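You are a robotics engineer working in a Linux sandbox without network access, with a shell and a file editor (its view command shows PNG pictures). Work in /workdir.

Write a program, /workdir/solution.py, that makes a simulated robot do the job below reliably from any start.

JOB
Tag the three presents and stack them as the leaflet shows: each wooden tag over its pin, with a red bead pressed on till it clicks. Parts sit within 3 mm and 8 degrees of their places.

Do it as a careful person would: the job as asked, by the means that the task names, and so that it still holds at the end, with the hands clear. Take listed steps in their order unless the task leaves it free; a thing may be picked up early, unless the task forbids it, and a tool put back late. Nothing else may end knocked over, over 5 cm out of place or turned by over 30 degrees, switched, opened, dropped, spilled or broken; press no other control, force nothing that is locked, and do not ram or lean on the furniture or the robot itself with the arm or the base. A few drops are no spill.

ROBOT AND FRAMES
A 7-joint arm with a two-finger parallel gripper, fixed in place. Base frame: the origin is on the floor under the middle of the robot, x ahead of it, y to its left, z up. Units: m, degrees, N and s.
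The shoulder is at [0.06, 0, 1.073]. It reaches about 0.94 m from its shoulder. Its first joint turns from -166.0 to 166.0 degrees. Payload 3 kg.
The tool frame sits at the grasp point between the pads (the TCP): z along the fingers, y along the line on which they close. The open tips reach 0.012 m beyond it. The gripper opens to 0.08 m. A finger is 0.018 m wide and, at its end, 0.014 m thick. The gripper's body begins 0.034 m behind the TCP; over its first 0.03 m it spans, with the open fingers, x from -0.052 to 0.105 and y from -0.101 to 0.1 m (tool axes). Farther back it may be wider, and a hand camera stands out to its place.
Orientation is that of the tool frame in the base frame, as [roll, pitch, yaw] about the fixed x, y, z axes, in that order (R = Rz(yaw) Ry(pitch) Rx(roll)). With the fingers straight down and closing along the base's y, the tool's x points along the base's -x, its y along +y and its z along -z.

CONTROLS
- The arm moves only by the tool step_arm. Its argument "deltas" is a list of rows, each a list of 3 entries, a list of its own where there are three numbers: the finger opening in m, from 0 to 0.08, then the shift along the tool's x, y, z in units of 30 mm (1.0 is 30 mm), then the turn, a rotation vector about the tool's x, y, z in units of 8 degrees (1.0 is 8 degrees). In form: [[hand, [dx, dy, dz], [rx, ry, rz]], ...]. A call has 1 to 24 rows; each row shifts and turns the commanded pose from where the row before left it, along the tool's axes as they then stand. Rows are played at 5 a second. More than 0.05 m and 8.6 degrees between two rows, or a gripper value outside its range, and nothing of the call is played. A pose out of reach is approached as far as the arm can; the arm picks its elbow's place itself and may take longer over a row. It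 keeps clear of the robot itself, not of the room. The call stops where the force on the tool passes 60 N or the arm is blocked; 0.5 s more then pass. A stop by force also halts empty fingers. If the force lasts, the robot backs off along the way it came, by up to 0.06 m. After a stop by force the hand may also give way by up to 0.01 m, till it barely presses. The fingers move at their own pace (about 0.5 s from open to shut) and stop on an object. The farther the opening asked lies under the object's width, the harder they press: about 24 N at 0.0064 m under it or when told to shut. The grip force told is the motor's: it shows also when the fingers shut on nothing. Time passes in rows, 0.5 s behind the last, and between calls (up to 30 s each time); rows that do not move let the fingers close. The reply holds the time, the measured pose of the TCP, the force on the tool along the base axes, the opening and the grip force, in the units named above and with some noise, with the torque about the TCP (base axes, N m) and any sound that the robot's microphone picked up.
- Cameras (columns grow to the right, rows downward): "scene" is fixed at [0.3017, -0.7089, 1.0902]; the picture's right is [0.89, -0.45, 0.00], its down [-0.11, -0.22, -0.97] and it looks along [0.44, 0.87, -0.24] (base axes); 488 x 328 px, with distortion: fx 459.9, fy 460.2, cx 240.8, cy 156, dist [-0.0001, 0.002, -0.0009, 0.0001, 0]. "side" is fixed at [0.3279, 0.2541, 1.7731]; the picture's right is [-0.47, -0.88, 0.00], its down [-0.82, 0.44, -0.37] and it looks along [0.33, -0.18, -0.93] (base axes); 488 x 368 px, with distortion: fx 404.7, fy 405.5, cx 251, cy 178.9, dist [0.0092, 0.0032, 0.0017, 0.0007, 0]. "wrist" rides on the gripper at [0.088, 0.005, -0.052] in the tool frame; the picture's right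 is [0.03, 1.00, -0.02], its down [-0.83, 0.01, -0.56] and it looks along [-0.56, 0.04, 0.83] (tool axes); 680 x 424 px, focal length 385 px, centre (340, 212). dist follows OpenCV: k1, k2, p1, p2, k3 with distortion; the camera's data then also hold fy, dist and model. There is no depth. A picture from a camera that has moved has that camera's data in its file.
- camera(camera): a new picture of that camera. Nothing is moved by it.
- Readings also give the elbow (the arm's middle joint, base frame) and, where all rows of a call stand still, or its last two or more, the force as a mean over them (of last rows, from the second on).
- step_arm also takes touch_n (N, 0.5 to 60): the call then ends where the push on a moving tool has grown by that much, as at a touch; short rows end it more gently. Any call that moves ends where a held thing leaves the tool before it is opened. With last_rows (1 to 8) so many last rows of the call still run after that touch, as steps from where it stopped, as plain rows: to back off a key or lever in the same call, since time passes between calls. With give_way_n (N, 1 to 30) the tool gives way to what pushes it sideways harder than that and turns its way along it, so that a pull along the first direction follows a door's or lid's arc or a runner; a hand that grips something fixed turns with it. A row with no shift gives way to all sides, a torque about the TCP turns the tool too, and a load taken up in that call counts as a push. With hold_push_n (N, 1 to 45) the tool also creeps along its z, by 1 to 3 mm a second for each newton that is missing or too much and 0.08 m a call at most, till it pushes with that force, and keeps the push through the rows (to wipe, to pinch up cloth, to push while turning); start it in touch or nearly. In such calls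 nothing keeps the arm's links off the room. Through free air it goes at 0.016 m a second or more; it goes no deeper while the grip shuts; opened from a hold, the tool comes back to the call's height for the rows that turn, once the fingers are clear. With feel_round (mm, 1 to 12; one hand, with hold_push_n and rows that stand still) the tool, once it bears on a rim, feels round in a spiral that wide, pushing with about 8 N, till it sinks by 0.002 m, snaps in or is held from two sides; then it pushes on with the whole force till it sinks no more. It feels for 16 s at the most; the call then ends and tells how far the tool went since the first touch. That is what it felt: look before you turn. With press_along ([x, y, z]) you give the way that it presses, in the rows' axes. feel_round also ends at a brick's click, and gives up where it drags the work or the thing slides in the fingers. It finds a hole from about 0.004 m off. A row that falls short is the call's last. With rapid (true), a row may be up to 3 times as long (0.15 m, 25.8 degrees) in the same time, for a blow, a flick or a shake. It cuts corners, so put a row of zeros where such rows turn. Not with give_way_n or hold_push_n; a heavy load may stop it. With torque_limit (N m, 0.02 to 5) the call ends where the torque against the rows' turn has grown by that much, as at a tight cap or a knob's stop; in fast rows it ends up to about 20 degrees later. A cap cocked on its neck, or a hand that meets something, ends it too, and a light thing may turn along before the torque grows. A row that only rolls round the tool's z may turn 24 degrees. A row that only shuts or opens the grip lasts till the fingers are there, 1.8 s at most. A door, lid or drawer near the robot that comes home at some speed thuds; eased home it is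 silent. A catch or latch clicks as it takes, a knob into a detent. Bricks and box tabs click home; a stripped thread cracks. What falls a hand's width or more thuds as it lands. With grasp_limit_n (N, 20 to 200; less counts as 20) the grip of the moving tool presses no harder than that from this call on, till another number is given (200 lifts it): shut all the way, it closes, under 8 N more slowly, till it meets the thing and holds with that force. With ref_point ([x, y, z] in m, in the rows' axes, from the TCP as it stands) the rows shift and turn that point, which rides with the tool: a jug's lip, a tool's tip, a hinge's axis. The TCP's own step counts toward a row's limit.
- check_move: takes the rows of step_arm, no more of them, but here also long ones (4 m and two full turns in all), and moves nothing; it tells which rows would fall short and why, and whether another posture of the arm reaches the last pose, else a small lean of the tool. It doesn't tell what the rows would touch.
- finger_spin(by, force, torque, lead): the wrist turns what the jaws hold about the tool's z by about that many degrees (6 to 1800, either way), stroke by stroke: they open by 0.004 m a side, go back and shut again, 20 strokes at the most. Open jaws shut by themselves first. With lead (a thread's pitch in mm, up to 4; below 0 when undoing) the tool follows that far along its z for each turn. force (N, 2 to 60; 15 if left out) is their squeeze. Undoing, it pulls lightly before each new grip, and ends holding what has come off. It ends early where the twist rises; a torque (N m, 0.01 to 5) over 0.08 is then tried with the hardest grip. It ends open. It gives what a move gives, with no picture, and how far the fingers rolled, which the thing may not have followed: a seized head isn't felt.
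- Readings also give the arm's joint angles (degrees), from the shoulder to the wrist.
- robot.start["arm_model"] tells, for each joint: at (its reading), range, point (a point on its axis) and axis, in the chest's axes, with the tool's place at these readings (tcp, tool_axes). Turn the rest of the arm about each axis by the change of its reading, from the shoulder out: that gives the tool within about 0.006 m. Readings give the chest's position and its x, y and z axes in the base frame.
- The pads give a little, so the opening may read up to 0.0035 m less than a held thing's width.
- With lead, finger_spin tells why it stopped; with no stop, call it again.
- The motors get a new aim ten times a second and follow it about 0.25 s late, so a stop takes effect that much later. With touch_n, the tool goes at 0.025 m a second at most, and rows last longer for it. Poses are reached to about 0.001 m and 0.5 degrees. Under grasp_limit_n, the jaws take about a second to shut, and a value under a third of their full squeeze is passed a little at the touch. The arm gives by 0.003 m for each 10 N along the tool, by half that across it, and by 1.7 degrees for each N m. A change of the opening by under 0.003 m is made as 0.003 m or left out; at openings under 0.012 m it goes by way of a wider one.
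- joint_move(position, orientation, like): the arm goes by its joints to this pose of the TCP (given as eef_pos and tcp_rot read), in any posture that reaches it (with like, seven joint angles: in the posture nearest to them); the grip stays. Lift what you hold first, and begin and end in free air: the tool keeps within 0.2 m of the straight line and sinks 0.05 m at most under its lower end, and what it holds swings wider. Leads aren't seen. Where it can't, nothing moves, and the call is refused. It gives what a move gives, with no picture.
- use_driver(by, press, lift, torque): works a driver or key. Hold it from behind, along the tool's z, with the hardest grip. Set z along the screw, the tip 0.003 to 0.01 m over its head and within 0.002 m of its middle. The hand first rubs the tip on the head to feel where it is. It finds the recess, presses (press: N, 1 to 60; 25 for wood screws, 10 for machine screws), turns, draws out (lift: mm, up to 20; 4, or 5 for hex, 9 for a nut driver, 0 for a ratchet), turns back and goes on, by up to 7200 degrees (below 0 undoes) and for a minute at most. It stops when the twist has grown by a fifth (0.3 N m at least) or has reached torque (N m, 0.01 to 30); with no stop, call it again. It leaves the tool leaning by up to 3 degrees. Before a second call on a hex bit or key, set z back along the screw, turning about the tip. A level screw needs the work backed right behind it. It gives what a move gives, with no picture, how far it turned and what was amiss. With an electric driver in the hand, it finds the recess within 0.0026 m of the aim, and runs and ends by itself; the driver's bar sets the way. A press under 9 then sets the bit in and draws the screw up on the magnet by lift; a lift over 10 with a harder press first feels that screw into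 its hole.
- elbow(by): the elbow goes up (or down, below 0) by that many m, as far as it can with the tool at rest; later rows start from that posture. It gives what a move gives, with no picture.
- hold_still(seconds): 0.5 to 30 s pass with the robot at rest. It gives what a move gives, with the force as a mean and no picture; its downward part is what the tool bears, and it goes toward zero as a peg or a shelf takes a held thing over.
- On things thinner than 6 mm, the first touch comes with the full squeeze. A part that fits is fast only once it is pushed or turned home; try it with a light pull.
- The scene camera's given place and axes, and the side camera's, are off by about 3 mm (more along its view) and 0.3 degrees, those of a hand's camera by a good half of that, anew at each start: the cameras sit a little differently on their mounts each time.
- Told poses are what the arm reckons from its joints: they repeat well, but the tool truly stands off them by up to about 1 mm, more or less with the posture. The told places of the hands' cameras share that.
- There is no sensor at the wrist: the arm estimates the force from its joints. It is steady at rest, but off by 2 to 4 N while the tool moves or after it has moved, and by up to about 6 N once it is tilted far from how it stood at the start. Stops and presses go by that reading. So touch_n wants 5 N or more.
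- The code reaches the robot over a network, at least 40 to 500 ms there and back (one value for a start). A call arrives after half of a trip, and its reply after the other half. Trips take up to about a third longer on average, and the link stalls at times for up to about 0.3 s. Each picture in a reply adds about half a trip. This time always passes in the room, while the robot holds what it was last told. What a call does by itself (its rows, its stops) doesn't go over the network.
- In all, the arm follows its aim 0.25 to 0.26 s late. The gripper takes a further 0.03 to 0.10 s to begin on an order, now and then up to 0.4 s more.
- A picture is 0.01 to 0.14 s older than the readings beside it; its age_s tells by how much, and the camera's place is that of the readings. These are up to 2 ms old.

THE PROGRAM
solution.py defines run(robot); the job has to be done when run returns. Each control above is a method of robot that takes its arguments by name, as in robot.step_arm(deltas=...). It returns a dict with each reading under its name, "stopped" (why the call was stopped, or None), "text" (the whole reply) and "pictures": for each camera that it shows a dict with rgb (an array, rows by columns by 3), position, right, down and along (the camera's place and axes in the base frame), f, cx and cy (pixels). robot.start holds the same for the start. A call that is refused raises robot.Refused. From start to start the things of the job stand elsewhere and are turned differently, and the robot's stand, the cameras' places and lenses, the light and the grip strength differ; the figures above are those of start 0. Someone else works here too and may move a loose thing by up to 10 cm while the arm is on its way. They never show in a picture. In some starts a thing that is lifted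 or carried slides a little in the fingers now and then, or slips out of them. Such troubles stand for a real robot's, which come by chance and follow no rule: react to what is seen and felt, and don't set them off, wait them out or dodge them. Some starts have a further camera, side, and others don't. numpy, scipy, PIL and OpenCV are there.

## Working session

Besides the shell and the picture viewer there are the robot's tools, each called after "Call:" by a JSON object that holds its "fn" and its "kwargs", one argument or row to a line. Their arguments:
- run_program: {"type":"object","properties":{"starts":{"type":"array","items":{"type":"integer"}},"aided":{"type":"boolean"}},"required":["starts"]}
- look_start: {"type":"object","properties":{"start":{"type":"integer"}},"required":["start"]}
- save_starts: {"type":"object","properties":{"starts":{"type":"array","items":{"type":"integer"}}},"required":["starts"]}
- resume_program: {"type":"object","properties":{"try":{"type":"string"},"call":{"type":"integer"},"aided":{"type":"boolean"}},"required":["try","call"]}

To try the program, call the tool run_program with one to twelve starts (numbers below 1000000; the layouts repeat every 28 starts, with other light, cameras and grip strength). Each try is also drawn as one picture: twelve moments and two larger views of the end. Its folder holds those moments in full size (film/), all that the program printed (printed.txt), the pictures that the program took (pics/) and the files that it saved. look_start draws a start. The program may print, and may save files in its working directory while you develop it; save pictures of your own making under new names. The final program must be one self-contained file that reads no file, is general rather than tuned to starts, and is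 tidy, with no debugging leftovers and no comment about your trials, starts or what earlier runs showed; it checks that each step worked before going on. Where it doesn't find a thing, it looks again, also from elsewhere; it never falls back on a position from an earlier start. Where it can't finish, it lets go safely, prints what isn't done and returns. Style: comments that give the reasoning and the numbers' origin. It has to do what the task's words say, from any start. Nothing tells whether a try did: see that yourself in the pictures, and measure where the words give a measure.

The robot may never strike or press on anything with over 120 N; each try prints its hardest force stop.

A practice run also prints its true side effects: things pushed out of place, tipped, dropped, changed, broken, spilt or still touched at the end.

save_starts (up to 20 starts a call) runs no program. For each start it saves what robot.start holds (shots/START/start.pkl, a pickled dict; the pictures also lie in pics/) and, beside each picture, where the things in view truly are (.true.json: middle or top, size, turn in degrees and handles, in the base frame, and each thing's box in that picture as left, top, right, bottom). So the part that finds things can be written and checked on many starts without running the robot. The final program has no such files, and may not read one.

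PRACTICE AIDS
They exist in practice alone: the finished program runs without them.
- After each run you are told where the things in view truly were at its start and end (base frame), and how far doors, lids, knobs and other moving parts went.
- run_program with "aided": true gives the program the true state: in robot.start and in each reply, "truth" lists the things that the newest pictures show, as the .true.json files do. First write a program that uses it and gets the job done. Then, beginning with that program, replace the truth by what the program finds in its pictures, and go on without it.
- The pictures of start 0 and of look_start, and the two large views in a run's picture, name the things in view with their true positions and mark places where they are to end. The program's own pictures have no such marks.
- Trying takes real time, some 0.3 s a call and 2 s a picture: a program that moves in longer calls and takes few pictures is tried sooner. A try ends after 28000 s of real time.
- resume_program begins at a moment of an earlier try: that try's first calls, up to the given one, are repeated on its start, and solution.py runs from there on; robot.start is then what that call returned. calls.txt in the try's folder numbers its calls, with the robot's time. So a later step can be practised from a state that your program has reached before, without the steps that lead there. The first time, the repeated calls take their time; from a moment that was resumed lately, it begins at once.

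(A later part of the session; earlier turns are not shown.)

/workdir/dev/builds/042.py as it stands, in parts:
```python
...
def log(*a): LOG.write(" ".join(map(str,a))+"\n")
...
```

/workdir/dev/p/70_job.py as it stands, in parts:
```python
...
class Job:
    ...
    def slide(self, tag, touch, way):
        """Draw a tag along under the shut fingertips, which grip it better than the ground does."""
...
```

```bash
cd /workdir/dev; cat > fq.sh <<'E'
#!/bin/sh
for d in ../runs/$1_*; do echo "== $d"; grep -n -E "^(note|SETBACK|relay|VERIFY.*(tag|False)|Giving|Done|Trace)" $d/log.txt | sed -e 's/note aside \([a-z]*\) [a-z ]*\([0-9]*\).*/A\2/' -e 's/relay \([a-z]*\).*None tilt \([0-9]*\).*/R-\1\2/' -e 's/relay \([a-z]*\).* tilt \([0-9]*\).*/R\1\2/' -e 's/note slide.*/slide/' -e 's/note FLIP \([a-z]*\)[a-z ]*\(....\).*/\nFLIP \1 \2/' -e 's/VERIFY \([a-z]*\)[a-z ]*\(.\).*/V\1\2/' -e 's/SETBACK harness slipped/h/' -e 's/SETBACK the/!/' | cut -c1-70 | tr '\n' ' '; echo; done
E
chmod +x fq.sh; ./fq.sh 042
```

```text
== ../runs/042_start208
77:! green present isn't where it was 212: FLIP reindeer 2.5s 230:A80 238:h 337:VreindeerT 348: FLIP nutcracker 1.4s 364:A75 370:h 425:Rnutcracker180 443:A75 480:Giving up: <class '<run_path>.Nutcracker'>. 
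== ../runs/042_start210
89:! green present slipped out of the fingers 157:! green present slipped out of the fingers 291: FLIP reindeer 2.1s 301:! reindeer tag slipped out of the fingers 396:VreindeerT 406: FLIP nutcracker 1.3s 422:A75 428:h 477:Rnutcracker180 497:A75 536:Giving up: <class '<run_path>.Nutcracker'>. 
== ../runs/042_start222
143: FLIP reindeer 2.1s 156:A80 162:h 223:Rreindeer0 237:A0 294:VreindeerT 306: FLIP nutcracker 1.3s 322:A75 329:h 393:R-nutcracker180 394:slide 444:Rnutcracker180 459:A75 478:R-nutcracker44 479:Rstarry0 495:A0 512:R-nutcracker0 513:slide 576:Giving up: <class '<run_path>.Nutcracker'>. 
== ../runs/042_start224
87:! green present slipped out of the fingers 231: FLIP reindeer 1.8s 244:A75 251:h 310:Rreindeer180 325:A75 390:VreindeerT 401: FLIP nutcracker 1.3s 414:A75 421:h 477:R-nutcracker180 478:slide 529:Rnutcracker180 548:A75 572:Rnutcracker0 592:A0 620:Giving up: <class '<run_path>.Nutcracker'>. 
== ../runs/042_start228
111:Rstarry0 125:A0 234: FLIP reindeer 2.5s 247:A75 254:h 312:Rreindeer180 328:A75 395:VreindeerT 406: FLIP nutcracker 1.3s 419:A75 427:h 477:R-nutcracker180 478:slide 525:R-nutcracker180 526:slide 570:Rnutcracker180 586:A75 610:Rnutcracker0 625:A0 652:Giving up: <class '<run_path>.Nutcracker'>. 
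== ../runs/042_start231
210: FLIP reindeer 2.2s 229:A80 236:h 299:R-reindeer180 300:slide 356:Rreindeer180 380:A80 412:! reindeer tag isn't where it was 566:VreindeerT 578: FLIP nutcracker 1.4s 594:A75 602:h 686:Rnutcracker180 707:A75 725:R-nutcracker36 726:! nutcracker tag can't be gripped where it lies 789:Giving up: <class '<run_path>.Nutcracker'>. 
```

```bash
cd /workdir/dev; ls; wc -l p/*.py; grep -n "type(" p/*.py
```

```text
ba.py
ba2.py
ba3.py
base0.py
base1.py
beads.pkl
bore0.py
bore1.py
bore2.py
bores.pkl
bq.sh
builds
bv.py
cal007.pkl
cal012.pkl
cov.py
dbg.py
dbg0.py
dims.py
drift.py
drift2.py
drop.py
drop_stat.py
e1.py
e10.py
e11.py
e12.py
e13.py
e14.py
e15.py
e16.py
e17.py
e18.py
e19.py
e2.py
e20.py
e21.py
e22.py
e23.py
e24.py
e25.py
e3.py
e4.py
e5.py
e6.py
e7.py
e8.py
e9.py
ed.py
ev.sh
flp.py
fq.sh
hand_set.py
hc.py
hset.py
inhand.pkl
inhand_gt.pkl
lay.py
leaf.py
leaf2.py
lg.sh
ll.sh
log.txt
lq.sh
mc2.py
mc3.py
mk.sh
mkbeads.py
mkd.sh
mkr.py
mkset.py
mv.py
mv2.py
nf.py
nf2.py
nf3.py
offplan.py
old
op2.py
out.py
p
plan.py
prs.py
q1.py
reg.py
rep.py
res.py
room.py
scenes.pkl
slides.py
st.py
sv.py
swv.py
t1.py
t10.py
t11.py
t12.py
t13.py
t14.py
t2.py
t3.py
t4.py
t5.py
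t6.py
t7.py
t8.py
t9.py
tagims.pkl
tagmask.pkl
tags.py
tags2.py
tags3.py
tb.py
tb2.py
tb3.py
tb4.py
td.py
th.py
tt.py
tt2.py
tt3.py
tt4.py
util.py
vis.py
x1.py
z.py
   123 p/10_geom.py
   122 p/15_hand.py
    78 p/20_outlines.py
   369 p/30_vision.py
   259 p/40_view.py
   106 p/50_arm.py
   324 p/60_scene.py
   645 p/70_job.py
  2026 total
p/40_view.py:210:        column, row = np.moveaxis(np.clip(np.rint(here), 0, view.size - 1).astype(int), -1, 0)
p/40_view.py:235:        valid = cv2.resize(view.shows(points[::4, ::4], blocks).astype(np.uint8), sizes)
p/40_view.py:238:    field = (field / np.maximum(cover, 1)).astype(np.complex64)
p/40_view.py:248:            np.add.at(pattern, (cells.imag.astype(int), cells.real.astype(int)),
p/70_job.py:530:                return put_on[type(part)]()
p/70_job.py:546:        self.make_workable(type(part))
p/70_job.py:624:                if type(part) is type(undone[0]) and part is self.undone()[0]:
```

```bash
cd /workdir/dev; cat p/70_job.py
```

```text
# ---------------------------------------------------------------- the job

RELEASE = 8 * MM            # how much wider than a part the fingers open to leave it
HOVER = 30 * MM             # the height of the last look before a grasp
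PRESS_LIMIT = 52            # N: push fits take up to 42, and the arm stops itself at 60


class Setback(Exception):
    """A step hasn't worked; it is begun again with a new look."""


class Job:
    def __init__(self, robot):
        self.robot = robot
        self.arm = Arm(robot)
        self.scene = Scene()
        self.held = None        # the part in the hand,
        self.hold = None        # the tool's pose in that part's frame,
        self.held_width = 0.0   # and the opening with which it was taken
        self.fallen = None      # a part that has slipped out and is yet to be found
        self.upset = False      # whether a setback may have moved things unseen
        self.home = None        # where the board lay at first

    # ------------------------------------------------------------ getting about

    def travel(self, target, opening=None):
        """Go up, over everything that is in the way, and down to `target`."""
        arm, scene = self.arm, self.scene
        load = scene.load_of(self.held) if self.held else []
        points = [HAND_POINTS, finger_points(arm.width), finger_points(opening or arm.width)]
        points += [apply(inv(arm.tool), part.body().surface(0.01)) for part in load]
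        points, obstacles = np.vstack(points), scene.obstacles(load)
        path = arm.sweep(target)
        allowed = max(scene.trespass(path[0]), scene.trespass(target)) + 0.015
        heights = []
        for tool in path:
            height = tool[2, 3] + max(0, 0.01 - clearance(apply(tool, points), obstacles, 0.02))
            if scene.trespass(tool) > allowed:      # the palm then passes over a bottle's height
                height = max(height, scene.board.frame[2, 3] + 0.25)
            heights.append(height)
        # Without dips, and up one step early, since the arm cuts corners.
        heights = ndimage.maximum_filter1d(heights, 3)
        heights = np.minimum(np.maximum.accumulate(heights),
                             np.maximum.accumulate(heights[::-1])[::-1])
        path = [shifted(tool, UP * (z - tool[2, 3])) for tool, z in zip(path, heights)]
        arm.aim = arm.tool
        if heights[0] > arm.tool[2, 3] + 0.02:
            self.check(arm.move(path[0]))
        if opening is not None:
            arm.opening = min(opening, WIDE)
        if clearance(apply(target, points), obstacles, 0.02) > 0.01:
            self.check(arm.move(*path, target, rest=1))
        else:
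            self.check(arm.move(*path))
            self.check(arm.move(target, rest=1, touch_n=10))
        arm.lift_elbow()

    def check(self, stopped):
        """Follow the held part after a move; see that it is still there and the move complete."""
        part = self.held
        if part:
            self.scene.update(part, self.arm.tool @ inv(self.hold))
            if stopped:
                self.arm.grip(0)
            if self.arm.width < self.held_width / 3:
                self.held, self.fallen, part.tumbled = None, part, isinstance(part, Bead)
                raise Setback(f"the {part.name} slipped out of the fingers")
        if stopped:
            raise Setback(f"the arm was stopped ({stopped})")

    def look_at(self, point, distance, heading):
        self.travel(self.arm.view_pose(point, distance, heading), None if self.held else WIDE)
        return self.arm.look()

    # ------------------------------------------------------------ finding things

    def overview(self, angle):
        """A picture of a table of usual height, over the whole depth of the arm's reach."""
        return self.look_at(polar(angle, 0.62, 0.75), 0.5, angle)

    def first_sight(self):
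        """Find the brown present, beginning where the room's camera is pointed."""
        brown = self.scene.brown
        camera = self.robot.start["pictures"]["scene"]
        aim = max(range(-150, 151, 5), key=lambda angle:
                  unit(polar(angle, 0.7, 0.75) - camera["position"]) @ camera["along"])
        for angle in aim + np.array([0, 25, -25, 50, -50, 80, -80, 110, -110, 145, -145]):
            if abs(angle) < 160:
                view = self.overview(angle)
                table = level_pose(polar(angle, 0.66, 0.75), angle)
                fit = self.scene.best_fit(brown, view, search_part([view], brown, table, (0.3, 0.35)))
                if fit and fit.count > 250 and tilt_of(fit.frame) < 10:
                    brown.frame = fit.frame
                    return view
        raise Setback("the brown present is nowhere to be seen")

    def calibrate(self, views):
        """Fit the camera's mounting and the kit's size to pictures of the brown present."""
        brown = self.scene.brown
        # The first picture has told its direction; its distance goes with its size.
        eye, first, trials = views[0].camera[:3, 3], brown.mm, []
        for brown.mm in first * np.arange(0.92, 1.13, 0.02):
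            guess = level_pose(eye + (brown.frame[:3, 3] - eye) * brown.mm / first,
                               yaw_of(brown.frame))
            trials.append((fit_part(views, brown, guess, (5, 5, 5, 1, 1, 2), (12, 8, 5)), brown.mm))
        fit, brown.mm = max(trials, key=lambda trial: trial[0].score)
        fit = fit_part(views, brown, fit.frame, (20, 20, 20, 1, 1, 5),
                       (12, 10, 8, 5, 3, 3, 2, 2, 2, 2), calibrate=True)
        scores = [fit_part([view], brown, fit.frame, [0.001] * 6, (2,)).score for view in views]
        trace("calibrated", brown.mm * 1e3, self.arm.optics.correction[:3, 3] * 1e3, fit.frame, np.array(scores))
        if min(scores) < 0.45:
            brown.mm, self.arm.optics.correction = first, np.eye(4)
            raise Setback("the pictures of the brown present don't agree")
        brown.frame = fit.frame
        for part in (*self.scene.parts, self.scene.board):
            part.mm = brown.mm

    def touch_off(self):
        """Pictures can't tell how high the camera sits over the fingertips: feel it."""
        arm, brown = self.arm, self.scene.brown
        top = brown.frame[:3, 3]
        self.travel(hand_pose(top + UP * (TIP + 12 * MM), azimuth(top)), 0.0)
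        arm.sink(28 * MM, 2 * MM, 6)
        error = arm.tool[2, 3] - TIP - top[2]
        arm.rise(HOVER)
        trace("touch", error * 1e3)
        if abs(error) > 10 * MM:
            raise Setback("the brown present's top isn't where it was seen")
        arm.optics.correction = shifted(arm.optics.correction, -error * arm.mount[2, :3])
        brown.frame = level_pose(top + UP * error, yaw_of(brown.frame))

    def survey(self):
        self.scene = scene = Scene()
        brown, board = scene.brown, scene.board
        self.arm.optics.correction = np.eye(4)
        views = [self.first_sight()]
        top = brown.frame[:3, 3]
        angle = azimuth(top)
        side = np.copysign(20, azimuth(self.arm.tool[:3, 3]) - angle)
        views += [self.overview(angle + side), self.overview(angle - side)]
        # Near and far pictures tell the size; turning the hand tells where the camera sits.
        self.calibrate(views + [self.look_at(top, distance, angle + turn)
                                for distance, turn in ((0.2, -80), (0.3, 30), (0.24, 140))])
        self.touch_off()
        board.frame = level_pose(brown.at(UP * brown.low), angle - 90)      # a first guess
        self.take_stock(views)
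        for part in scene.parts:
            if part.frame is None:
                self.find(part)
        # The board's outline doesn't tell its ends apart; the tags are at the end with the fittings.
        if sum(apply(inv(board.frame), tag.middle())[0] for tag in scene.tags) < 0:
            board.frame = board.frame @ level_pose((0, 0, 0), 180)
        self.home = board.frame

    def take_stock(self, views=None):
        """Find the board, which lies loose on the table, and then all that lies about on it."""
        scene, brown, board = self.scene, self.scene.brown, self.scene.board
        views = views or [self.overview(azimuth(board.middle()) + side) for side in (-20, 20)]
        table = shifted(board.frame, UP * board.low * board.mm)
        fits = [fit_part(views, board, guess, (20, 20, 0.001, 0.001, 0.001, 5),
                         (20, 12, 8, 5, 3, 2), scene.blocks())
                for guess in (board.frame, *search_part(views, board, table, (0.3, 0.25)))]
        fit = max(fits, key=lambda fit: fit.score)
        trace("board", [(round(f.score, 2), f.count) for f in fits], fit.frame)
        if fit.score < 0.3:
            raise Setback("the board isn't to be seen")
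        loose = [part for part in scene.parts[1:] if not part.placed]
        for part in loose:
            if part.frame is not None:
                scene.update(part, fit.frame @ inv(board.frame) @ part.frame)
        board.frame = fit.frame

        sightings = [(spot, self.look_at(spot, 0.38, azimuth(spot)))
                     for spot in board.at([(-240, 0, 0), (240, 0, 0)])]
        if not any(scene.measure(brown, view) for _, view in sightings[::-1]):
            self.find(brown)
        for part in [part for part in loose if part.frame is None
                     or not any(scene.measure(part, view) for _, view in sightings)]:
            fits = [scene.search(part, view, spot, 0.27, [board.frame[2, 3]])
                    for spot, view in sightings]
            if any(fits):
                scene.update(part, max(filter(None, fits),
                                       key=lambda fit: (scene.credit(fit.frame), fit.evidence)).frame)

    def find(self, part):
        """Look for a part round its last place, from several sides, then all over the board."""
        scene = self.scene
        spots = list(scene.board.at([(x, 0, 0) for x in (-330, -110, 110, 330)]))
        looks = [(spot, 0.36, turn) for turn in (0, 90) for spot in spots]
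        if part.frame is not None:
            last = np.r_[part.middle()[:2], scene.board.frame[2, 3] + 0.02]
            looks = [(last, 0.33, turn) for turn in (0, 90, 180, -90)] + looks
        for spot, distance, turn in looks:
            view = self.look_at(spot, distance, azimuth(spot) + turn)
            # A search bears 2 cm of error in height, so the stack's three storeys will do.
            levels = scene.board.frame[2, 3] + np.arange(3) * Present.HEIGHT * part.mm
            fit = scene.search(part, view, spot, 0.24, levels, part.OTHER_RESTS)
            if fit:
                known = part.frame
                scene.update(part, fit.frame)
                if self.sees(part, azimuth(spot) + turn + 35):      # a wrong pose fits one side only
                    return
                scene.update(part, known)
        raise Setback(f"the {part.name} is nowhere to be seen")

    def sees(self, part, heading):
        near = 0.3 if part is self.scene.brown else 0.2
        return self.scene.measure(part, self.look_at(part.middle(), near, heading))

    def locate(self, part, heading):
        if not self.sees(part, heading):
            self.find(part)

    # ------------------------------------------------------------ taking and leaving

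    def reach_for(self, part, grasp):
        """Bring the open fingers down round a part, after a last look from just above it."""
        arm, scene = self.arm, self.scene
        planned = part.frame @ grasp.pose
        top = part.frame[:3, 2] * (1 if tilt_of(part.frame) < 120 else -1)
        # A leaning part is approached aslant, if its neighbours allow.
        hover = max(unit(UP + top) * HOVER, UP * HOVER, key=lambda way:
                    min(5 * MM, scene.room_under(shifted(planned, way), [grasp.opening], part)))
        self.travel(shifted(planned, hover), grasp.opening)
        seen = scene.measure(part, arm.look())
        target = part.frame @ grasp.pose
        if not seen or apart(planned, target)[0] > 6 * MM:
            raise Setback(f"the {part.name} isn't where it was")
        self.check(arm.settle(shifted(target, hover), 1 * MM))
        down = shifted(arm.tool, hover * (target - arm.tool)[2, 3] / hover[2])
        if grasp.kind == "flat":
            # Only 3 mm of edge stand up, so the tips go down till they feel the ground.
            arm.move(down, shifted(down, -UP * 6 * MM), stride=4 * MM, touch_n=6)
            if arm.tool[2, 3] > target[2, 3] + 1.5 * MM:
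                raise Setback(f"the fingers met something at the {part.name}")
            if arm.tool[2, 3] < target[2, 3] - 2.5 * MM:    # they have to shut over what it lies on
                arm.settle(target, 1.5 * MM, above=0.3 * MM)
        else:
            self.check(arm.move(down, stride=4 * MM, touch_n=8))

    def seize(self, part, grasp):
        arm = self.arm
        self.reach_for(part, grasp)
        if grasp.kind == "flat":
            # Shut fast or fully, the tips may climb the low edge, which gives a hard jolt.
            arm.grip(grasp.width + 3 * MM)
            arm.grip(grasp.width - 2.5 * MM)
        else:
            arm.grip(0)
        # The pads give by up to 3.5 mm, and a tag may shift into a narrower hold.
        if not max(0.3 * grasp.width, grasp.width - 7 * MM) < arm.width < grasp.width + 5 * MM:
            arm.grip(grasp.opening)
            raise Setback(f"the fingers missed the {part.name}")

    def take(self, part, grasp):
        self.seize(part, grasp)
        missed = (inv(part.frame @ grasp.pose) @ self.arm.tool)[:3, 3] * (1, 0, 1)
        self.held, self.hold, self.held_width = part, grasp.held @ pose(missed), self.arm.width
        part.placed = False
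        self.check(self.arm.rise(0.02))
        self.measure_held(self.arm.look())

    def measure_held(self, view):
        self.check(None)
        # Glare and the fingers may hide a bead's outline; the opening vouches for it then.
        if not (self.scene.measure(self.held, view, held=True) or isinstance(self.held, Bead)):
            raise Setback(f"the {self.held.name} isn't seen in the fingers")
        trace("hold change", self.hold @ inv(self.arm.tool) @ self.held.frame)
        self.hold = inv(self.held.frame) @ self.arm.tool

    def let_go(self):
        self.check(None)
        part, self.held = self.held, None
        self.arm.grip(self.arm.width + RELEASE + 1 * MM)
        if part and tilt_of(part.frame) > 15:       # it needs room to tip over
            self.arm.move(self.arm.aim @ pose(-UP * HOVER), stride=0.01, touch_n=10)
        self.arm.rise(HOVER)

    def put_aside(self):
        """Leave the held part on a free piece of the board."""
        arm, scene, part, targets = self.arm, self.scene, self.held, []
        # On a crowded board, a hand that lies low has to stay above the beads.
        for gap, lift in ((0.03, 0), (0.015, 0), (0.015, part.DROP / 2), (0.005, part.DROP)):
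            held = shifted(part.set_down(self.hold) @ self.hold, UP * lift)
< truncated lines 285-338 >
...et, UP * (pin + 2 * MM)), 0.3 * MM,
                                  inv(self.hold)[:3, 3]))
            room = self.scene.room_under(arm.tool, [arm.width + RELEASE], tag)
            stopped = arm.sink(min(room, arm.tool[2, 3] - target[2, 3]) - 0.7 * MM, 1.5 * MM, 6)
            # A tag that has met the pin's tip swings up in the fingers with hardly any force.
            self.measure_held(arm.look())
            aside, above, _ = tag.error()
            trace("threaded", stopped, np.array(tag.error()) * (1e3, 1e3, 1))
            if aside < 1.8 * MM and above < pin - 2.5 * MM:
                return self.let_go()
            self.check(arm.rise(pin + 6 * MM))
        raise Setback(f"the {tag.name} didn't go over its pin")

    def swivel(self, tag, grasp):
        """Push a tag round on its pin. A grip, or tips on the paper, would drag the present."""
        arm = self.arm
        self.reach_for(tag, grasp)
        arm.settle(shifted(arm.tool, UP * 1 * MM), 1 * MM, above=0.3 * MM)
        arm.grip(grasp.width + 1 * MM)
        turn, hold = wrap(yaw_of(tag.goal()) - yaw_of(tag.frame)), inv(tag.frame) @ arm.tool
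        frames = [tag.frame @ level_pose((0, 0, 0), angle)
                  for angle in np.linspace(0, turn, 3 + int(abs(turn) / 4))]
        arm.move(*[frame @ hold for frame in frames], touch_n=8)
        tag.frame = arm.tool @ inv(hold)
        self.let_go()

    def thread_bead(self):
        arm, bead, taken = self.arm, self.held, self.hold

        def check_hold():
            # One picture doesn't tell which way a ball has slid, so it has to be taken anew.
            if apart(inv(taken), inv(self.hold))[0] > 2.5 * MM:
                raise Setback("the bead has slid in the fingers")

        pin = (Present.PIN_HEIGHT - Tag.THICKNESS) * bead.mm
        target = self.bring(pin + 12 * MM)
        check_hold()
        # The bore catches the pin from about 1 mm off. Sliding round on the pin's tip would
        # drag the light present along, so further tries are made in hops.
        hops = [(0, 0)] + [(1.4, angle) for angle in (0, 180, 60, 240, 120, 300)]
        hops += [(2.7, angle) for angle in (0, 180, 30, 210, 150, 330, 90, 270)]
        for radius, angle in hops:
            spot = target @ pose(rot(UP * angle) @ (radius * MM, 0, 0))
            self.check(arm.settle(shifted(spot, UP * (pin + 2.5 * MM)), 0.3 * MM,
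                                  inv(self.hold)[:3, 3]))
            arm.sink(arm.tool[2, 3] - spot[2, 3] - 2 * MM, 1.2 * MM, 5)
            trace("bead down", radius, angle, (arm.tool - spot)[:3, 3] * 1e3)
            if arm.tool[2, 3] < spot[2, 3] + pin / 2:
                # The hand also gets down if the bead rolls off the pin's tip.
                self.measure_held(arm.look())
                check_hold()
                return self.let_go()
            arm.rise(spot[2, 3] + pin + 2.5 * MM - arm.aim[2, 3])
        bead.tumbled = bead.refused = True
        raise Setback("the bead didn't go over its pin")

    def press(self, bead):
        """Press a bead home with the shut fingertips; in a grip it would slide at 14 N."""
        arm = self.arm
        top = bead.goal()[:3, 3] + UP * (Bead.RADIUS + Bead.CLICK_WAY) * bead.mm
        poses = [hand_pose(top + UP * TIP, yaw_of(goal)) for goal in bead.goals()]
        target = min(poses, key=lambda tool: apart(tool, arm.tool)[1] / 200
                     + self.scene.effort(shifted(tool, -UP * 4 * MM), [0], bead))
        self.travel(shifted(target, UP * 0.015), 0.0)
        arm.settle(shifted(target, UP * 3 * MM), 0.5 * MM)
        start, idle, clicks = arm.tool, arm.force, arm.clicks
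        for _ in range(24):
            push = arm.force - idle
            if arm.clicks > clicks or push[2] > PRESS_LIMIT or arm.tool[2, 3] < target[2, 3] - 7 * MM:
                break
            # The arm yields 1 mm to 1.8 N and bends outward by a sixth of that. Unless the aim
            # makes up for it, and for sideways push and drift, the present is dragged along.
            down = np.clip((PRESS_LIMIT - push[2]) / 3, 1, 3) * MM
            aside = 0.1 * MM * push + 0.7 * (start - arm.tool)[:3, 3]
            if push[2] > 2:
                aside -= outward(top) * down / 6
            if arm.move(shifted(arm.aim, aside * (1, 1, 0) - UP * down), stride=2 * MM, rest=2):
                break
        if arm.clicks > clicks:
            bead.clicked, bead.frame = True, bead.goal()
        arm.move(start, stride=4 * MM)
        arm.rise(HOVER)

    # ------------------------------------------------------------ the steps

    def leeway(self):
        """How far something may be drawn: the board may come along, but has to stay within 5 cm."""
        return 0.04 - apart(self.home, self.scene.board.frame)[0]

    def make_workable(self, kind):
        """Draw the brown present by its pin to where parts of a kind can be taken and put on."""
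        scene, arm, brown = self.scene, self.arm, self.scene.brown
        grasps = brown.pin_grasps(1.5 + Tag.THICKNESS * scene.tags[0].placed,
                                  2 * Bead.RADIUS if scene.beads[0].placed else 3)
        for _ in range(6):
            wanted = scene.room_wanted([part for part in self.undone() if isinstance(part, kind)])
            if scene.awkwardness(brown.frame, wanted) < 0:
                return
            pull = scene.best_pull(wanted)
            trace("pull", pull * 1e3, scene.awkwardness(brown.frame, wanted), len(wanted))
            grasp = scene.best_grasp(brown, grasps, [shifted(brown.frame, pull)])
            if grasp is None or min(norm(pull), self.leeway()) < 8 * MM:
                return
            # The hand takes most of the weight, lest the board come along.
            self.seize(brown, grasp)
            start = arm.tool
            arm.rise(4 * MM)
            arm.move(shifted(arm.aim, pull / np.ceil(norm(pull) / self.leeway())), stride=5 * MM,
                     touch_n=15)
            arm.rise(-4 * MM)
            scene.update(brown, shifted(brown.frame, (arm.tool - start)[:3, 3] * (1, 1, 0)))
            arm.grip(grasp.opening)
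            arm.rise(HOVER)
            self.locate(brown, azimuth(brown.middle()))
            self.take_stock()

    def relay(self, part):
        """Get a part out into the open, and as far upright as the hand can."""
        grasp = self.scene.best_grasp(part, part.relay_grasps())
        trace("relay", part.name, desc(part, grasp), "tilt", tilt_of(part.frame))
        if grasp:
            self.take(part, grasp)
            return self.put_aside()
        plan = isinstance(part, Tag) and self.leeway() > 8 * MM and self.scene.best_slide(part)
        if plan:
            return self.slide(part, *plan)
        # It may have fallen between the small presents; then one of them has to make way.
        for present in sorted(self.scene.presents[1:], key=lambda each: each is part.base):
            if not isinstance(part, Present) and 0 < present.body().beside(part.middle()) < 0.06:
                return self.relay(present)
        raise Setback(f"the {part.name} can't be gripped where it lies")

    def slide(self, tag, touch, way):
        """Draw a tag along under the shut fingertips, which grip it better than the ground does."""
        arm = self.arm
        trace("note slide", way * 1e3, lean_of(touch))
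        self.travel(shifted(touch, UP * 0.015), 0.0)
        arm.sink(0.03, force=5)
        start = arm.tool
        arm.move(shifted(start, way * min(1, self.leeway() / norm(way))), stride=4 * MM, hold_push_n=5)
        tag.frame = shifted(tag.frame, (arm.tool - start)[:3, 3])
        arm.aim = arm.tool
        arm.rise(HOVER)
        self.take_stock()

    def examine(self, bead):
        """Look for a bead's bore from low down, all round; if it doesn't show, the bead stands.

        On the shaded underside the bore is hard to tell from grain. So a faint spot counts only
        if the bead has just refused its pin.
        """
        scene, centre = self.scene, bead.frame[:3, 3]
        spots = [(np.eye(3), 0.95 if bead.refused else 0.6)]
        for twist in TWIST_MIDDLE + np.arange(-150, 151, 50):
            tools = [hand_pose(centre, azimuth(centre) + twist) @ pose(rotation=rot((0, pitch, 0)))
                     @ pose(-UP * back * MM) for back, pitch in
                     ((15, -25), (25, -22), (35, -20), (50, -20), (15, -5), (70, -15), (110, -15))]
            tools = [tool for tool in tools
                     if spare_reach(tool) > 0 and scene.room_under(tool, [WIDE], bead) > 4 * MM]
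            if tools and spots[-1][1] > 0.45:
                self.travel(tools[0], WIDE)
                view = self.arm.look()
                if scene.measure(bead, view):
                    spots.append(darkest_spot(view, bead, scene.blocks([bead])))
        bead.frame = pose(centre, min(spots, key=lambda spot: spot[1])[0])
        bead.tumbled, bead.refused = tilt_of(bead.frame) > 0, False

    def transfer(self, part):
        """Take a part to its goal; by way of the board if no one grasp serves both ends."""
        scene = self.scene
        for _ in range(6):
            grasp = scene.best_grasp(part, part.grasps(), part.goals())
            heading = azimuth(part.middle()) + (twist_of(part.frame @ grasp.pose) if grasp else 0)
            self.locate(part, heading)
            if part.in_place(0.8):
                return
            if part.tumbled:
                self.examine(part)
            if isinstance(part, Tag) and (part.bead.placed or all(part.error()[:2] < 2.5 * MM)):
                straddle = scene.best_grasp(part, part.straddles(), [part.goal()])
                trace("note swivel", part.name, desc(part, straddle))
                if straddle:
                    return self.swivel(part, straddle)
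                if part.bead.placed:
                    raise Setback(f"the {part.name} can't be turned under its bead")
            grasp = scene.best_grasp(part, part.grasps(), part.goals())
            trace("grasp", part.name, desc(part, grasp))
            if grasp is None or part.tumbled:
                self.relay(part)
            else:
                self.take(part, grasp)
                put_on = {Present: self.set_present, Tag: self.thread_tag, Bead: self.thread_bead}
                return put_on[type(part)]()
        raise Setback(f"the {part.name} can't be gripped so that it goes in place")

    def verify(self, part):
        """Look at a part that the hand has just left on its base."""
        tool = self.arm.tool
        view = self.look_at(part.middle(), 0.18, azimuth(tool[:3, 3]) + twist_of(tool))
        part.placed = False
        part.placed = (self.scene.confirm(part.base, view) and self.scene.measure(part, view)
                       and part.in_place())
        trace("VERIFY", part.name, part.placed, np.array(part.error()) * (1e3, 1e3, 1))
        part.tumbled = isinstance(part, Bead) and not part.placed
        if not part.placed:
            raise Setback(f"the {part.name} doesn't sit right on the {part.base.name}")

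    def install(self, part):
        self.make_workable(type(part))
        if not part.placed:
            clicks = self.arm.clicks
            self.transfer(part)
            if isinstance(part, Bead):
                part.clicked |= self.arm.clicks > clicks
            self.verify(part)
        if isinstance(part, Bead) and not part.clicked:
            self.press(part)
            if not part.clicked:
                self.verify(part)
                raise Setback(f"the bead on the {part.base.name} didn't click")

    def inspect(self):
        """Measure the whole stack anew, from further sides for what the first doesn't show."""
        scene = self.scene
        if self.fallen:
            self.find(self.fallen)
            self.fallen = None
        if self.upset:
            self.take_stock()
            self.upset = False
        unseen = [part for part in scene.load_of(scene.brown) if not part.clicked]
        middle = scene.brown.at(UP * 25)
        headings = sorted(yaw_of(scene.brown.frame) + np.array([-90, 90]),
                          key=lambda heading: abs(wrap(heading - azimuth(middle) - TWIST_MIDDLE)))
        for heading in (headings[0], yaw_of(scene.brown.frame), headings[1]):
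            if unseen:
                view = self.look_at(middle, 0.25, heading)
                unseen = [part for part in unseen if not scene.measure(part, view)
                          or (part.base and not part.in_place())]
        [trace("INSPECT", part.name, part in unseen, np.array(part.error()) * (1e3, 1e3, 1)) for part in scene.parts[1:6] if part.placed and (part in unseen or not self.undone())]
        if scene.brown in unseen:
            self.find(scene.brown)
            raise Setback("the stack has been moved")
        for part in unseen:
            part.placed = False

    def recover(self):
        """After a setback: get clear, with an empty hand."""
        self.upset = True
        self.arm.rise(0.02)
        try:
            self.check(None)
            if self.held:
                self.put_aside()
        except Setback:
            self.abandon()

    def abandon(self):
        """Leave whatever is between the fingers on what lies below."""
        if self.held:
            self.arm.sink(0.4, force=6)
            self.scene.update(self.held, self.arm.tool @ inv(self.hold))
            self.held = None
        self.let_go()

    def persist(self, step, tries):
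        for left in reversed(range(tries)):
            try:
                return step()
            except Setback as setback:
                trace("SETBACK", setback)
                self.recover()
                if not left:
                    raise
                print(f"Trying again: {setback}.")

    def undone(self):
        return [part for part in self.scene.parts[1:]
                if not part.placed or (isinstance(part, Bead) and not part.clicked)]

    def assemble(self):
        """Take the leaflet's steps in turn, with a look at the whole stack before and after each."""
        self.inspect()
        for _ in range(7):
            undone = self.undone()
            for part in undone:
                if type(part) is type(undone[0]) and part is self.undone()[0]:
                    self.install(part)
            if undone:
                self.inspect()

    def work(self):
        self.persist(self.survey, tries=3)
        self.persist(self.assemble, tries=14)


def run(robot):
    job = Job(robot)
    try:
        job.work()
    except Exception as reason:     # whatever it is, the hand must end empty and clear
        print(f"Giving up: {reason}.")
        job.abandon()
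    job.arm.rise(0.05)
    for part in job.undone():
        print(f"Not done: the {part.name} on the {part.base.name}.")
    if not job.undone():
        print("Done: the presents are stacked and tagged, and all three beads have clicked.")
```

```bash
cd /workdir/dev; sed -n 280,342p p/70_job.py; cat p/60_scene.py
```

```text
        """Leave the held part on a free piece of the board."""
        arm, scene, part, targets = self.arm, self.scene, self.held, []
        # On a crowded board, a hand that lies low has to stay above the beads.
        for gap, lift in ((0.03, 0), (0.015, 0), (0.015, part.DROP / 2), (0.005, part.DROP)):
            held = shifted(part.set_down(self.hold) @ self.hold, UP * lift)
            place = scene.free_place(part, held, self.held_width, gap)
            if place is not None:
                targets.append(place @ held)
                if scene.trespass(place @ held) < 0.02:
                    break
        if not targets:
            raise Setback(f"there is no room on the board for the {part.name}")
        target = min(targets, key=scene.trespass)
        trace("note aside", part.name, tilt_of(part.set_down(self.hold)), lean_of(target), twist_of(target))
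        self.travel(shifted(target, UP * 0.012))
        arm.sink(0.014, force=6)
        self.let_go()

    def bring(self, gap):
        """Carry the held part to `gap` above its goal; gives the tool's pose at the goal.

        Part and base are measured in one picture, so that errors of arm and camera cancel.
        """
        part, scene, arm = self.held, self.scene, self.arm
        turn = None
        for _ in range(5):
            efforts = {each: scene.leaving_effort(part, part.goal(each), self.hold, self.held_width)
                       for each in part.TURNS}
            if turn is None or efforts[turn] > min(efforts.values()) + 1:
                turn = min(efforts, key=efforts.get)
            if efforts[turn] == np.inf:
                raise Setback(f"the {part.name} can't be put in place as it is held")
            planned = part.goal(turn) @ self.hold
            self.travel(shifted(planned, UP * gap))
            view = arm.look()
            self.measure_held(view)
            if not scene.confirm(part.base, view):
                if isinstance(part, Present):       # in the hand, it hides too much for a search
                    raise Setback(f"the {part.base.name} isn't where it was")
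                self.find(scene.brown)
                if part.base is not scene.brown:
                    self.locate(part.base, azimuth(part.base.middle()))
            elif apart(planned, part.goal(turn) @ self.hold)[0] < 4 * MM:
                return part.goal(turn) @ self.hold
        raise Setback(f"the {part.name} couldn't be lined up")

    def set_present(self):
        arm = self.arm
        target = self.bring(HOVER)
        self.check(arm.settle(shifted(target, UP * 4 * MM), 0.4 * MM))
        arm.sink(arm.tool[2, 3] - target[2, 3] + 1.5 * MM, 2 * MM, 6)
        self.let_go()

    def thread_tag(self):
        arm, tag = self.arm, self.held
        pin = Present.PIN_HEIGHT * tag.mm
        for _ in range(4):
            target = self.bring(pin + 6 * MM)
            self.check(arm.settle(shifted(target, UP * (pin + 2 * MM)), 0.3 * MM,
                                  inv(self.hold)[:3, 3]))
            room = self.scene.room_under(arm.tool, [arm.width + RELEASE], tag)
            stopped = arm.sink(min(room, arm.tool[2, 3] - target[2, 3]) - 0.7 * MM, 1.5 * MM, 6)
            # A tag that has met the pin's tip swings up in the fingers with hardly any force.
# ---------------------------------------------------------------- the scene

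class Scene:
    """What is known of the things on the table, and what follows from it for the hand."""

    def __init__(self):
        self.presents, self.tags, self.beads = make_kit()
        self.parts = self.presents + self.tags + self.beads     # in the leaflet's order
        self.brown = self.presents[0]
        self.board = Board()
        self.margin = 5 * MM        # what the hand's body keeps from things beside it

    def load_of(self, part):
        """The part and all that sits on it."""
        riders = [rider for rider in self.parts if rider.base is part and rider.placed]
        return [part] + [each for rider in riders for each in self.load_of(rider)]

    def update(self, part, frame):
        for rider in self.load_of(part)[1:]:
            rider.frame = frame @ inv(part.frame) @ rider.frame
        part.frame = frame

    def blocks(self, but=()):
        return [block for part in self.parts if part.frame is not None and part not in but
                for block in part.blocks()]

    def obstacles(self, but=()):
        if self.board.frame is None:
            return self.blocks(but)
        table = Block(self.board.frame, (-2, -2, -0.1), (2, 2, self.board.low[2] * self.board.mm))
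        return [table, self.board.body(), *self.board.fittings(), *self.blocks(but)]

    def levels_near(self, part, point, reach):
        """The heights of the tops that show from above round `point`."""
        ticks = np.linspace(-reach, reach, 13)
        grid = point + np.array(list(itertools.product(ticks, ticks, [0])))
        tops = [np.where(block.beside(grid) < 0, block.top, 0)
                for block in self.obstacles(self.load_of(part))]
        return np.unique(np.max(tops, 0))

    # ------------------------------------------------------------ seeing

    def best_fit(self, part, view, guesses, credit=lambda frame: 1):
        fits = []
        for guess in guesses:
            # What sits on the part hides the same edges wherever the part is.
            known = part.frame
            self.update(part, guess)
            blocks = self.blocks([part])
            self.update(part, known)
            # A pose that may tilt from the first can go astray; one that may not can get stuck.
            untilted = fit_part([view], part, guess, np.multiply(part.SLACK, (1, 1, 1, 1e-3, 1e-3, 1)),
                                (8, 6, 4, 3), blocks).frame
            fit = max((fit_part([view], part, start, part.SLACK, reaches, blocks) for start, reaches
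                       in ((untilted, (3, 3, 2, 2)), (guess, (12, 8, 8, 5, 5, 3, 3, 2)))),
                      key=lambda fit: fit.evidence)
            colours = pattern_colours(view, part, fit.frame, blocks)
            # Edges alone are believed only where the part was expected.
            own = guess is known or (colours and part.colours_fit(*colours))
            trace(part.name, "fit", fit.score, fit.count, fit.frame, own, colours and np.int32(colours).tolist()) if (fit.score < .85 or not own or fit.count < 20 if guess is known else fit.score > .7) else 0
            enough = fit.count >= (part.MIN_COUNT if guess is known else 36)
            if own and enough and fit.score >= part.MIN_SCORE and credit(fit.frame):
                fits.append(fit)
        return max(fits, key=lambda fit: (credit(fit.frame), fit.evidence), default=None)

    def credit(self, frame):
        """How likely a find is to be real. The leaflet stands aslant, 8 cm behind the board."""
        if self.board.frame is not None and self.board.body().beside(frame[:3, 3]) < 0.04:
            return 2
        return int(tilt_of(frame) < 15)

    def search(self, part, view, centre, reach, levels, other_rests=()):
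        """The best fit of a part that lies on one of the levels, upright or in the ways given."""
        guesses = []
        for level, rest in itertools.product(levels, [(0, 0, 0), *other_rests]):
            guesses += search_part([view], part, level_pose((*centre[:2], level), azimuth(centre)),
                                   (reach, reach), self.blocks(self.load_of(part)), rest)
        return self.best_fit(part, view, guesses, self.credit)

    def measure(self, part, view, held=False):
        """Update a part that is within 2 cm of where it should be; tells whether it is."""
        fit = self.best_fit(part, view, [part.frame])
        if fit is None or fit.score < part.SURE_SCORE:
            fit = self.best_fit(part, view, [part.frame, *poses_near(view, part, part.frame)])
        if fit is not None:
            self.update(part, (self.in_hand if held else self.at_rest)(part, view, fit))
            if isinstance(part, Nutcracker) and fit.score > 0.9 and not held:
                part.check_face(view, self.blocks([part]))
            trace(part.name, "is", fit.score, fit.count, part.frame)
        return fit is not None

    def confirm(self, part, view):
        """Measure a part; if it is mostly hidden, see that nothing speaks for its having moved."""
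        return self.measure(part, view) or 0 <= sum(
            fit_part([view], each, each.frame, (1, 1, 1, 0.001, 0.001, 0.1), (5, 3, 2),
                     self.blocks([each])).evidence for each in self.load_of(part))

    @staticmethod
    def in_hand(part, view, fit):
        """A bead's outline tells its direction; its distance is better known from the grasp."""
        ray = unit(fit.frame[:3, 3] - view.camera[:3, 3]) * isinstance(part, Bead)
        return shifted(fit.frame, ray * ((part.frame - fit.frame)[:3, 3] @ ray))

    def at_rest(self, part, view, fit):
        """Sharpen a fit by what is known of things at rest, as far as the picture bears it out.

        One picture tells little about a part's height or the last degrees of its tilt, and a
        small piece of a part tells little about its turn.
        """
        blocks = self.blocks([part])
        frame, slack = levelled(fit.frame), np.minimum(part.SLACK, (5, 5, 2, 0.001, 0.001, 5))
        level = fit_part([view], part, frame, slack, (5, 3, 2), blocks)
        unmoved = fit_part([view], part, part.frame, np.minimum(slack, (1, 1, 0.2, 1, 1, 0.05)),
                           (4, 3, 2), blocks)
        if isinstance(part, Bead):
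            frame = fit.frame
        elif (apart(part.frame, levelled(part.frame))[1] < 0.01
              and unmoved.evidence > fit.evidence - 6 - 0.15 * fit.count):
            frame, slack = levelled(unmoved.frame), np.minimum(slack, (1, 1, 0.001, 1, 1, 0.001))
        elif apart(frame, fit.frame)[1] > 2.5 and level.evidence < fit.evidence - 6 - 0.05 * fit.count:
            return fit.frame
        gap = self.gap_under(part, frame)
        if isinstance(part, Bead) or abs(gap) < 6.5 * MM:
            ray = (frame - view.camera)[:3, 3]
            frame, slack[2] = shifted(frame, -ray * gap / ray[2]), 0.001
        return fit_part([view], part, frame, slack, (3, 2, 2), blocks).frame

    def gap_under(self, part, frame):
        """How far a part at `frame` would float over what it has to rest on."""
        *aside, above = (frame - part.goal())[:3, 3] if part.base else (1, 1, 1)
        if isinstance(part, Bead):
            if norm(aside) < 5 * MM:
                return above - (not part.clicked) * Bead.CLICK_WAY * part.mm
            foot = frame[2, 3] - (Bead.FOOT if tilt_of(frame) < 45 else Bead.RADIUS) * part.mm
            return min(foot - self.levels_near(part, frame[:3, 3], 2 * MM), key=abs)
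        if norm(aside) < 6 * MM and abs(above) < 3.5 * MM:
            return above
        body = Block(frame, part.low * part.mm, part.high * part.mm)
        middle = body.frame[:3, 3]
        return middle[2] - body.extent[2] - self.levels_near(part, middle, 8 * MM).max()

    # ------------------------------------------------------------ planning

    def trespass(self, tool):
        """How far the hand reaches out of the work area, where unknown things may stand."""
        if self.board.frame is None:
            return 0.0
        ends = [(0, -100, -40), (0, 100, -40), (110, 0, -50)] + [(0, 0, -270)] * int(lies_low(tool))
        points = apply(tool, np.array(ends) * MM)
        outside = [block.beside(points) - 0.06 for block in self.blocks()]
        return max(0.0, np.min([self.board.body().beside(points) - 0.04, *outside], 0).max())

    def room_under(self, tool, openings, part):
        """How far the hand could sink while its fingers are round `part`, at all these openings."""
        fingers = np.vstack([finger_points(opening) for opening in openings])
        others = self.obstacles(self.load_of(part))
        wrist = wrist_of(tool)[None] - UP * 0.07        # the arm is about 12 cm thick there
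        return min(clearance(apply(tool, fingers), others, 1.5 * MM),
                   clearance(apply(tool, HAND_POINTS), others, self.margin) - 1 * MM,
                   clearance(wrist, others, 0.06))

    def effort(self, tool, openings, part, may_stay_up=0.0):
        """The cost of a pose for taking or leaving a part; infinite if it can't be had."""
        twist = abs(twist_of(tool) - TWIST_MIDDLE)
        # Beyond the wrist's range the elbow has to swing, which costs reach.
        spare = spare_reach(tool) - (12 if twist > 155 else 6) * MM
        if spare < 0 or not can_lean(tool):
            return np.inf
        lacking = max(0.0, -self.room_under(tool, openings, part))
        if lacking > may_stay_up:
            return np.inf
        return (twist / 400 + max(0, twist - 140) / 20 + max(0, 1 - spare / 0.015)
                + self.trespass(tool) / 0.02 + (lacking / (4.5 * MM)) ** 3)

    def leaving_effort(self, part, goal, held, width):
        # A tag that is threaded on its pin may slide down the rest of the way.
        may_stay_up = (8 if isinstance(part, Tag) else 1) * MM
        return self.effort(goal @ held, [width + RELEASE], part, may_stay_up) + tilt_of(goal) / 3

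    def best_grasp(self, part, grasps, goals=None, limit=np.inf):
        """The cheapest grasp with which the part can be taken, and left at one of the goals."""
        best, least = None, limit
        own = [Block(inv(part.frame) @ block.frame, -block.half, block.half)
               for each in self.load_of(part) for block in each.blocks() if isinstance(part, Present)]
        for grasp in sorted(grasps, key=lambda grasp: grasp.cost):
            if grasp.cost >= least:
                break
            tool = part.frame @ grasp.pose
            if spare_reach(tool) < 0 or clearance(apply(grasp.pose, HAND_POINTS), own, 5 * MM) < MM:
                continue
            cost = grasp.cost + self.effort(tool, (grasp.opening, grasp.width), part,
                                            1.5 * MM if grasp.kind == "flat" else 0)
            if goals and cost < least:
                cost += min(self.leaving_effort(part, goal, grasp.held, grasp.width) for goal in goals)
            if cost < least:
                best, least = grasp._replace(cost=cost), cost
        return best

    @contextlib.contextmanager
    def at_turn_of(self, part):
        """For planning ahead, with room to spare: all that comes before `part` is in its place."""
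        frames, margin = [each.frame for each in self.parts], self.margin
        for each in self.parts[1:self.parts.index(part)]:
            each.frame = each.goal()
        self.margin = 2 * margin
        yield
        self.margin = margin
        for each, frame in zip(self.parts, frames):
            each.frame = frame

    def hemmed_in(self, part, frame, limit):
        """Whether a part that lies at `frame` costs more than `limit` once its turn has come."""
        with self.at_turn_of(part):
            self.update(part, frame)
            return self.best_grasp(part, part.grasps(), part.goals(), limit) is None

    def free_place(self, part, held, width, gap):
        """The nearest pose on the board, `gap` from all else, to leave a part and take it again."""
        board, others = self.board.body(), self.blocks(self.load_of(part)) + self.board.fittings()
        outline = Block(np.eye(4), part.low * part.mm, part.high * part.mm).surface(0.015)
        places = []
        for x, y, turn in itertools.product(range(-330, 331, 30), range(-120, 121, 20),
                                            range(-175, 176, 25)):
            place = level_pose(self.board.at((x, y, -part.low[2])), yaw_of(part.frame) + turn)
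            points = apply(place, outline)
            if (0.4 < radius_of(place[:3, 3]) < 0.76 and can_lean(place @ held)
                    and board.beside(points).max() < -5 * MM):
                gaps = np.min([block.beside(points) for block in others], 0)
                # It is best where the hand, which reaches out by 13 cm, can turn freely round it.
                cost = (norm((place - part.frame)[:3, 3]) + abs(turn) * MM
                        + 1.3 * max(0, 0.13 - gaps.mean()) + max(0, radius_of(place[:3, 3]) - 0.66))
                if gaps.min() > gap:
                    places.append((cost + 10 * self.trespass(place @ held), place))
        places = [place for _, place in sorted(places, key=lambda entry: entry[0])]
        for limit, place in itertools.product((4.5, 7, np.inf), places[:100] + places[100::12]):
            if (self.leaving_effort(part, place, held, width) < limit
                    and (limit == np.inf or not self.hemmed_in(part, place, limit))):
                return place
        return None

    def best_slide(self, tag):
        """Where to press on a tag, and the shortest free way to where it can be gripped."""
        outline, middle, frame = tag.at(tag.points[::4]), tag.middle(), tag.frame
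        walls = [block for block in self.obstacles([tag]) if block.top > middle[2] + 2 * MM]
        grasps, touches = tag.relay_grasps(), tag.touches()
        limit = min((grasp.cost for grasp in grasps), default=0) + 3

        def passable(way):
            return all((wall.beside(outline + way) > np.minimum(wall.beside(outline), 0) - 2 * MM).all()
                       for wall in walls)

        def free(way):
            levels = self.levels_near(tag, middle + way, 0.015)
            if not max(middle[2] - 0.03, self.board.frame[2, 3] - MM) < levels.min() < middle[2] + MM:
                return False
            with self.at_turn_of(tag):
                tag.frame = shifted(levelled(frame), way)
                tag.frame[2, 3] += levels[levels < middle[2] + MM].max() + 1.5 * MM - tag.middle()[2]
                return self.best_grasp(tag, grasps, limit=limit)

        for distance, direction in itertools.product((0.025, 0.04, 0.06, 0.09, 0.12), range(0, 360, 15)):
            way = rot(UP * direction) @ (distance, 0, 0)
            # The tag may lag behind the fingers, so it has to be free before the end as well.
            if all(passable(way * k / 4) for k in range(1, 5)) and free(way) and free(0.7 * way):
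                touch = self.best_grasp(tag, touches, [shifted(frame, way)])
                if touch:
                    return frame @ touch.pose, way
        return None

    def room_wanted(self, parts):
        """Where the hand has to be to take those of the parts that the stack is in the way of."""
        points, stack = [np.zeros((0, 3))], self.brown.frame
        for part in parts:
            if self.brown.body().beside(part.middle()) > 0:
                hampered = self.best_grasp(part, part.grasps())
                self.update(self.brown, shifted(stack, -UP))
                free = self.best_grasp(part, part.grasps())
                self.update(self.brown, stack)
                on_board = part.middle()[2] < self.board.frame[2, 3] + 4 * MM
                if (free and (hampered is None or hampered.cost > free.cost + 4)
                        and not (isinstance(part, Tag) and on_board and self.best_slide(part))):
                    hand = np.vstack([HAND_POINTS, finger_points(free.opening)])
                    points.append(apply(part.frame @ free.pose, hand))
        return np.vstack(points)

    def awkwardness(self, frame, wanted):
        """By how much the brown present, if at `frame`, is out of the place for work (else < 0).

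        Tags and beads go on with an upright hand, which reaches 0.79 m; pressing on a pin that
        overhangs the board would tip the stack; and the `wanted` points have to be free.
        """
        pins = np.array([present.seat + present.pin for present in self.presents])
        handles = pins + [(0, tag.handles[0], 0) for tag in self.tags]
        spots = apply(frame, np.vstack([pins, handles]) * self.brown.mm)
        wanted = apply(self.brown.frame @ inv(frame), wanted)
        gaps = [block.beside(wanted[wanted[:, 2] < block.top + 2 * MM]).min(initial=np.inf)
                for part in self.load_of(self.brown) for block in part.blocks()]
        return max(radius_of(spots).max() - 0.79, self.board.body().beside(spots[:3]).max() + 0.01,
                   6 * MM - min(gaps))

    def best_pull(self, wanted):
        """The shortest free way to draw the brown present by its pin into a place for work."""
        brown, board = self.brown, self.board.body()
        others = self.blocks(self.load_of(brown)) + self.board.fittings()
        outline = apply(inv(brown.frame), brown.body().surface(0.015))
        # Other things stand from about 5 cm beyond the board's edge.
        overhang = max(0.03, board.beside(apply(brown.frame, outline)).max())
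        pulls = []
        for direction in range(0, 360, 15):
            step, frame, overlap = rot(UP * direction) @ (5 * MM, 0, 0), brown.frame, 0.0
            for count in range(1, 37):
                # A dragged box turns like one whose friction acts at its corners.
                pin = apply(frame, brown.pin * brown.mm)
                lever = pin - frame[:3, 3]
                turn = np.cross(lever, step) / (norm(brown.high * brown.mm) ** 2 + lever @ lever)
                frame = pose(pin + step, rot(np.degrees(turn))) @ pose(-pin) @ frame
                points = apply(frame, outline)
                overlap += sum(max(0, 5 * MM - block.beside(points).min()) for block in others)
                overlap += max(0, board.beside(points).max() - overhang)
                left = max(0.0, self.awkwardness(frame, wanted) + 0.012)
                pulls.append((count * 5 * MM + 3 * overlap + 10 * left, count * step))
        return min(pulls, key=lambda entry: entry[0])[1]
```

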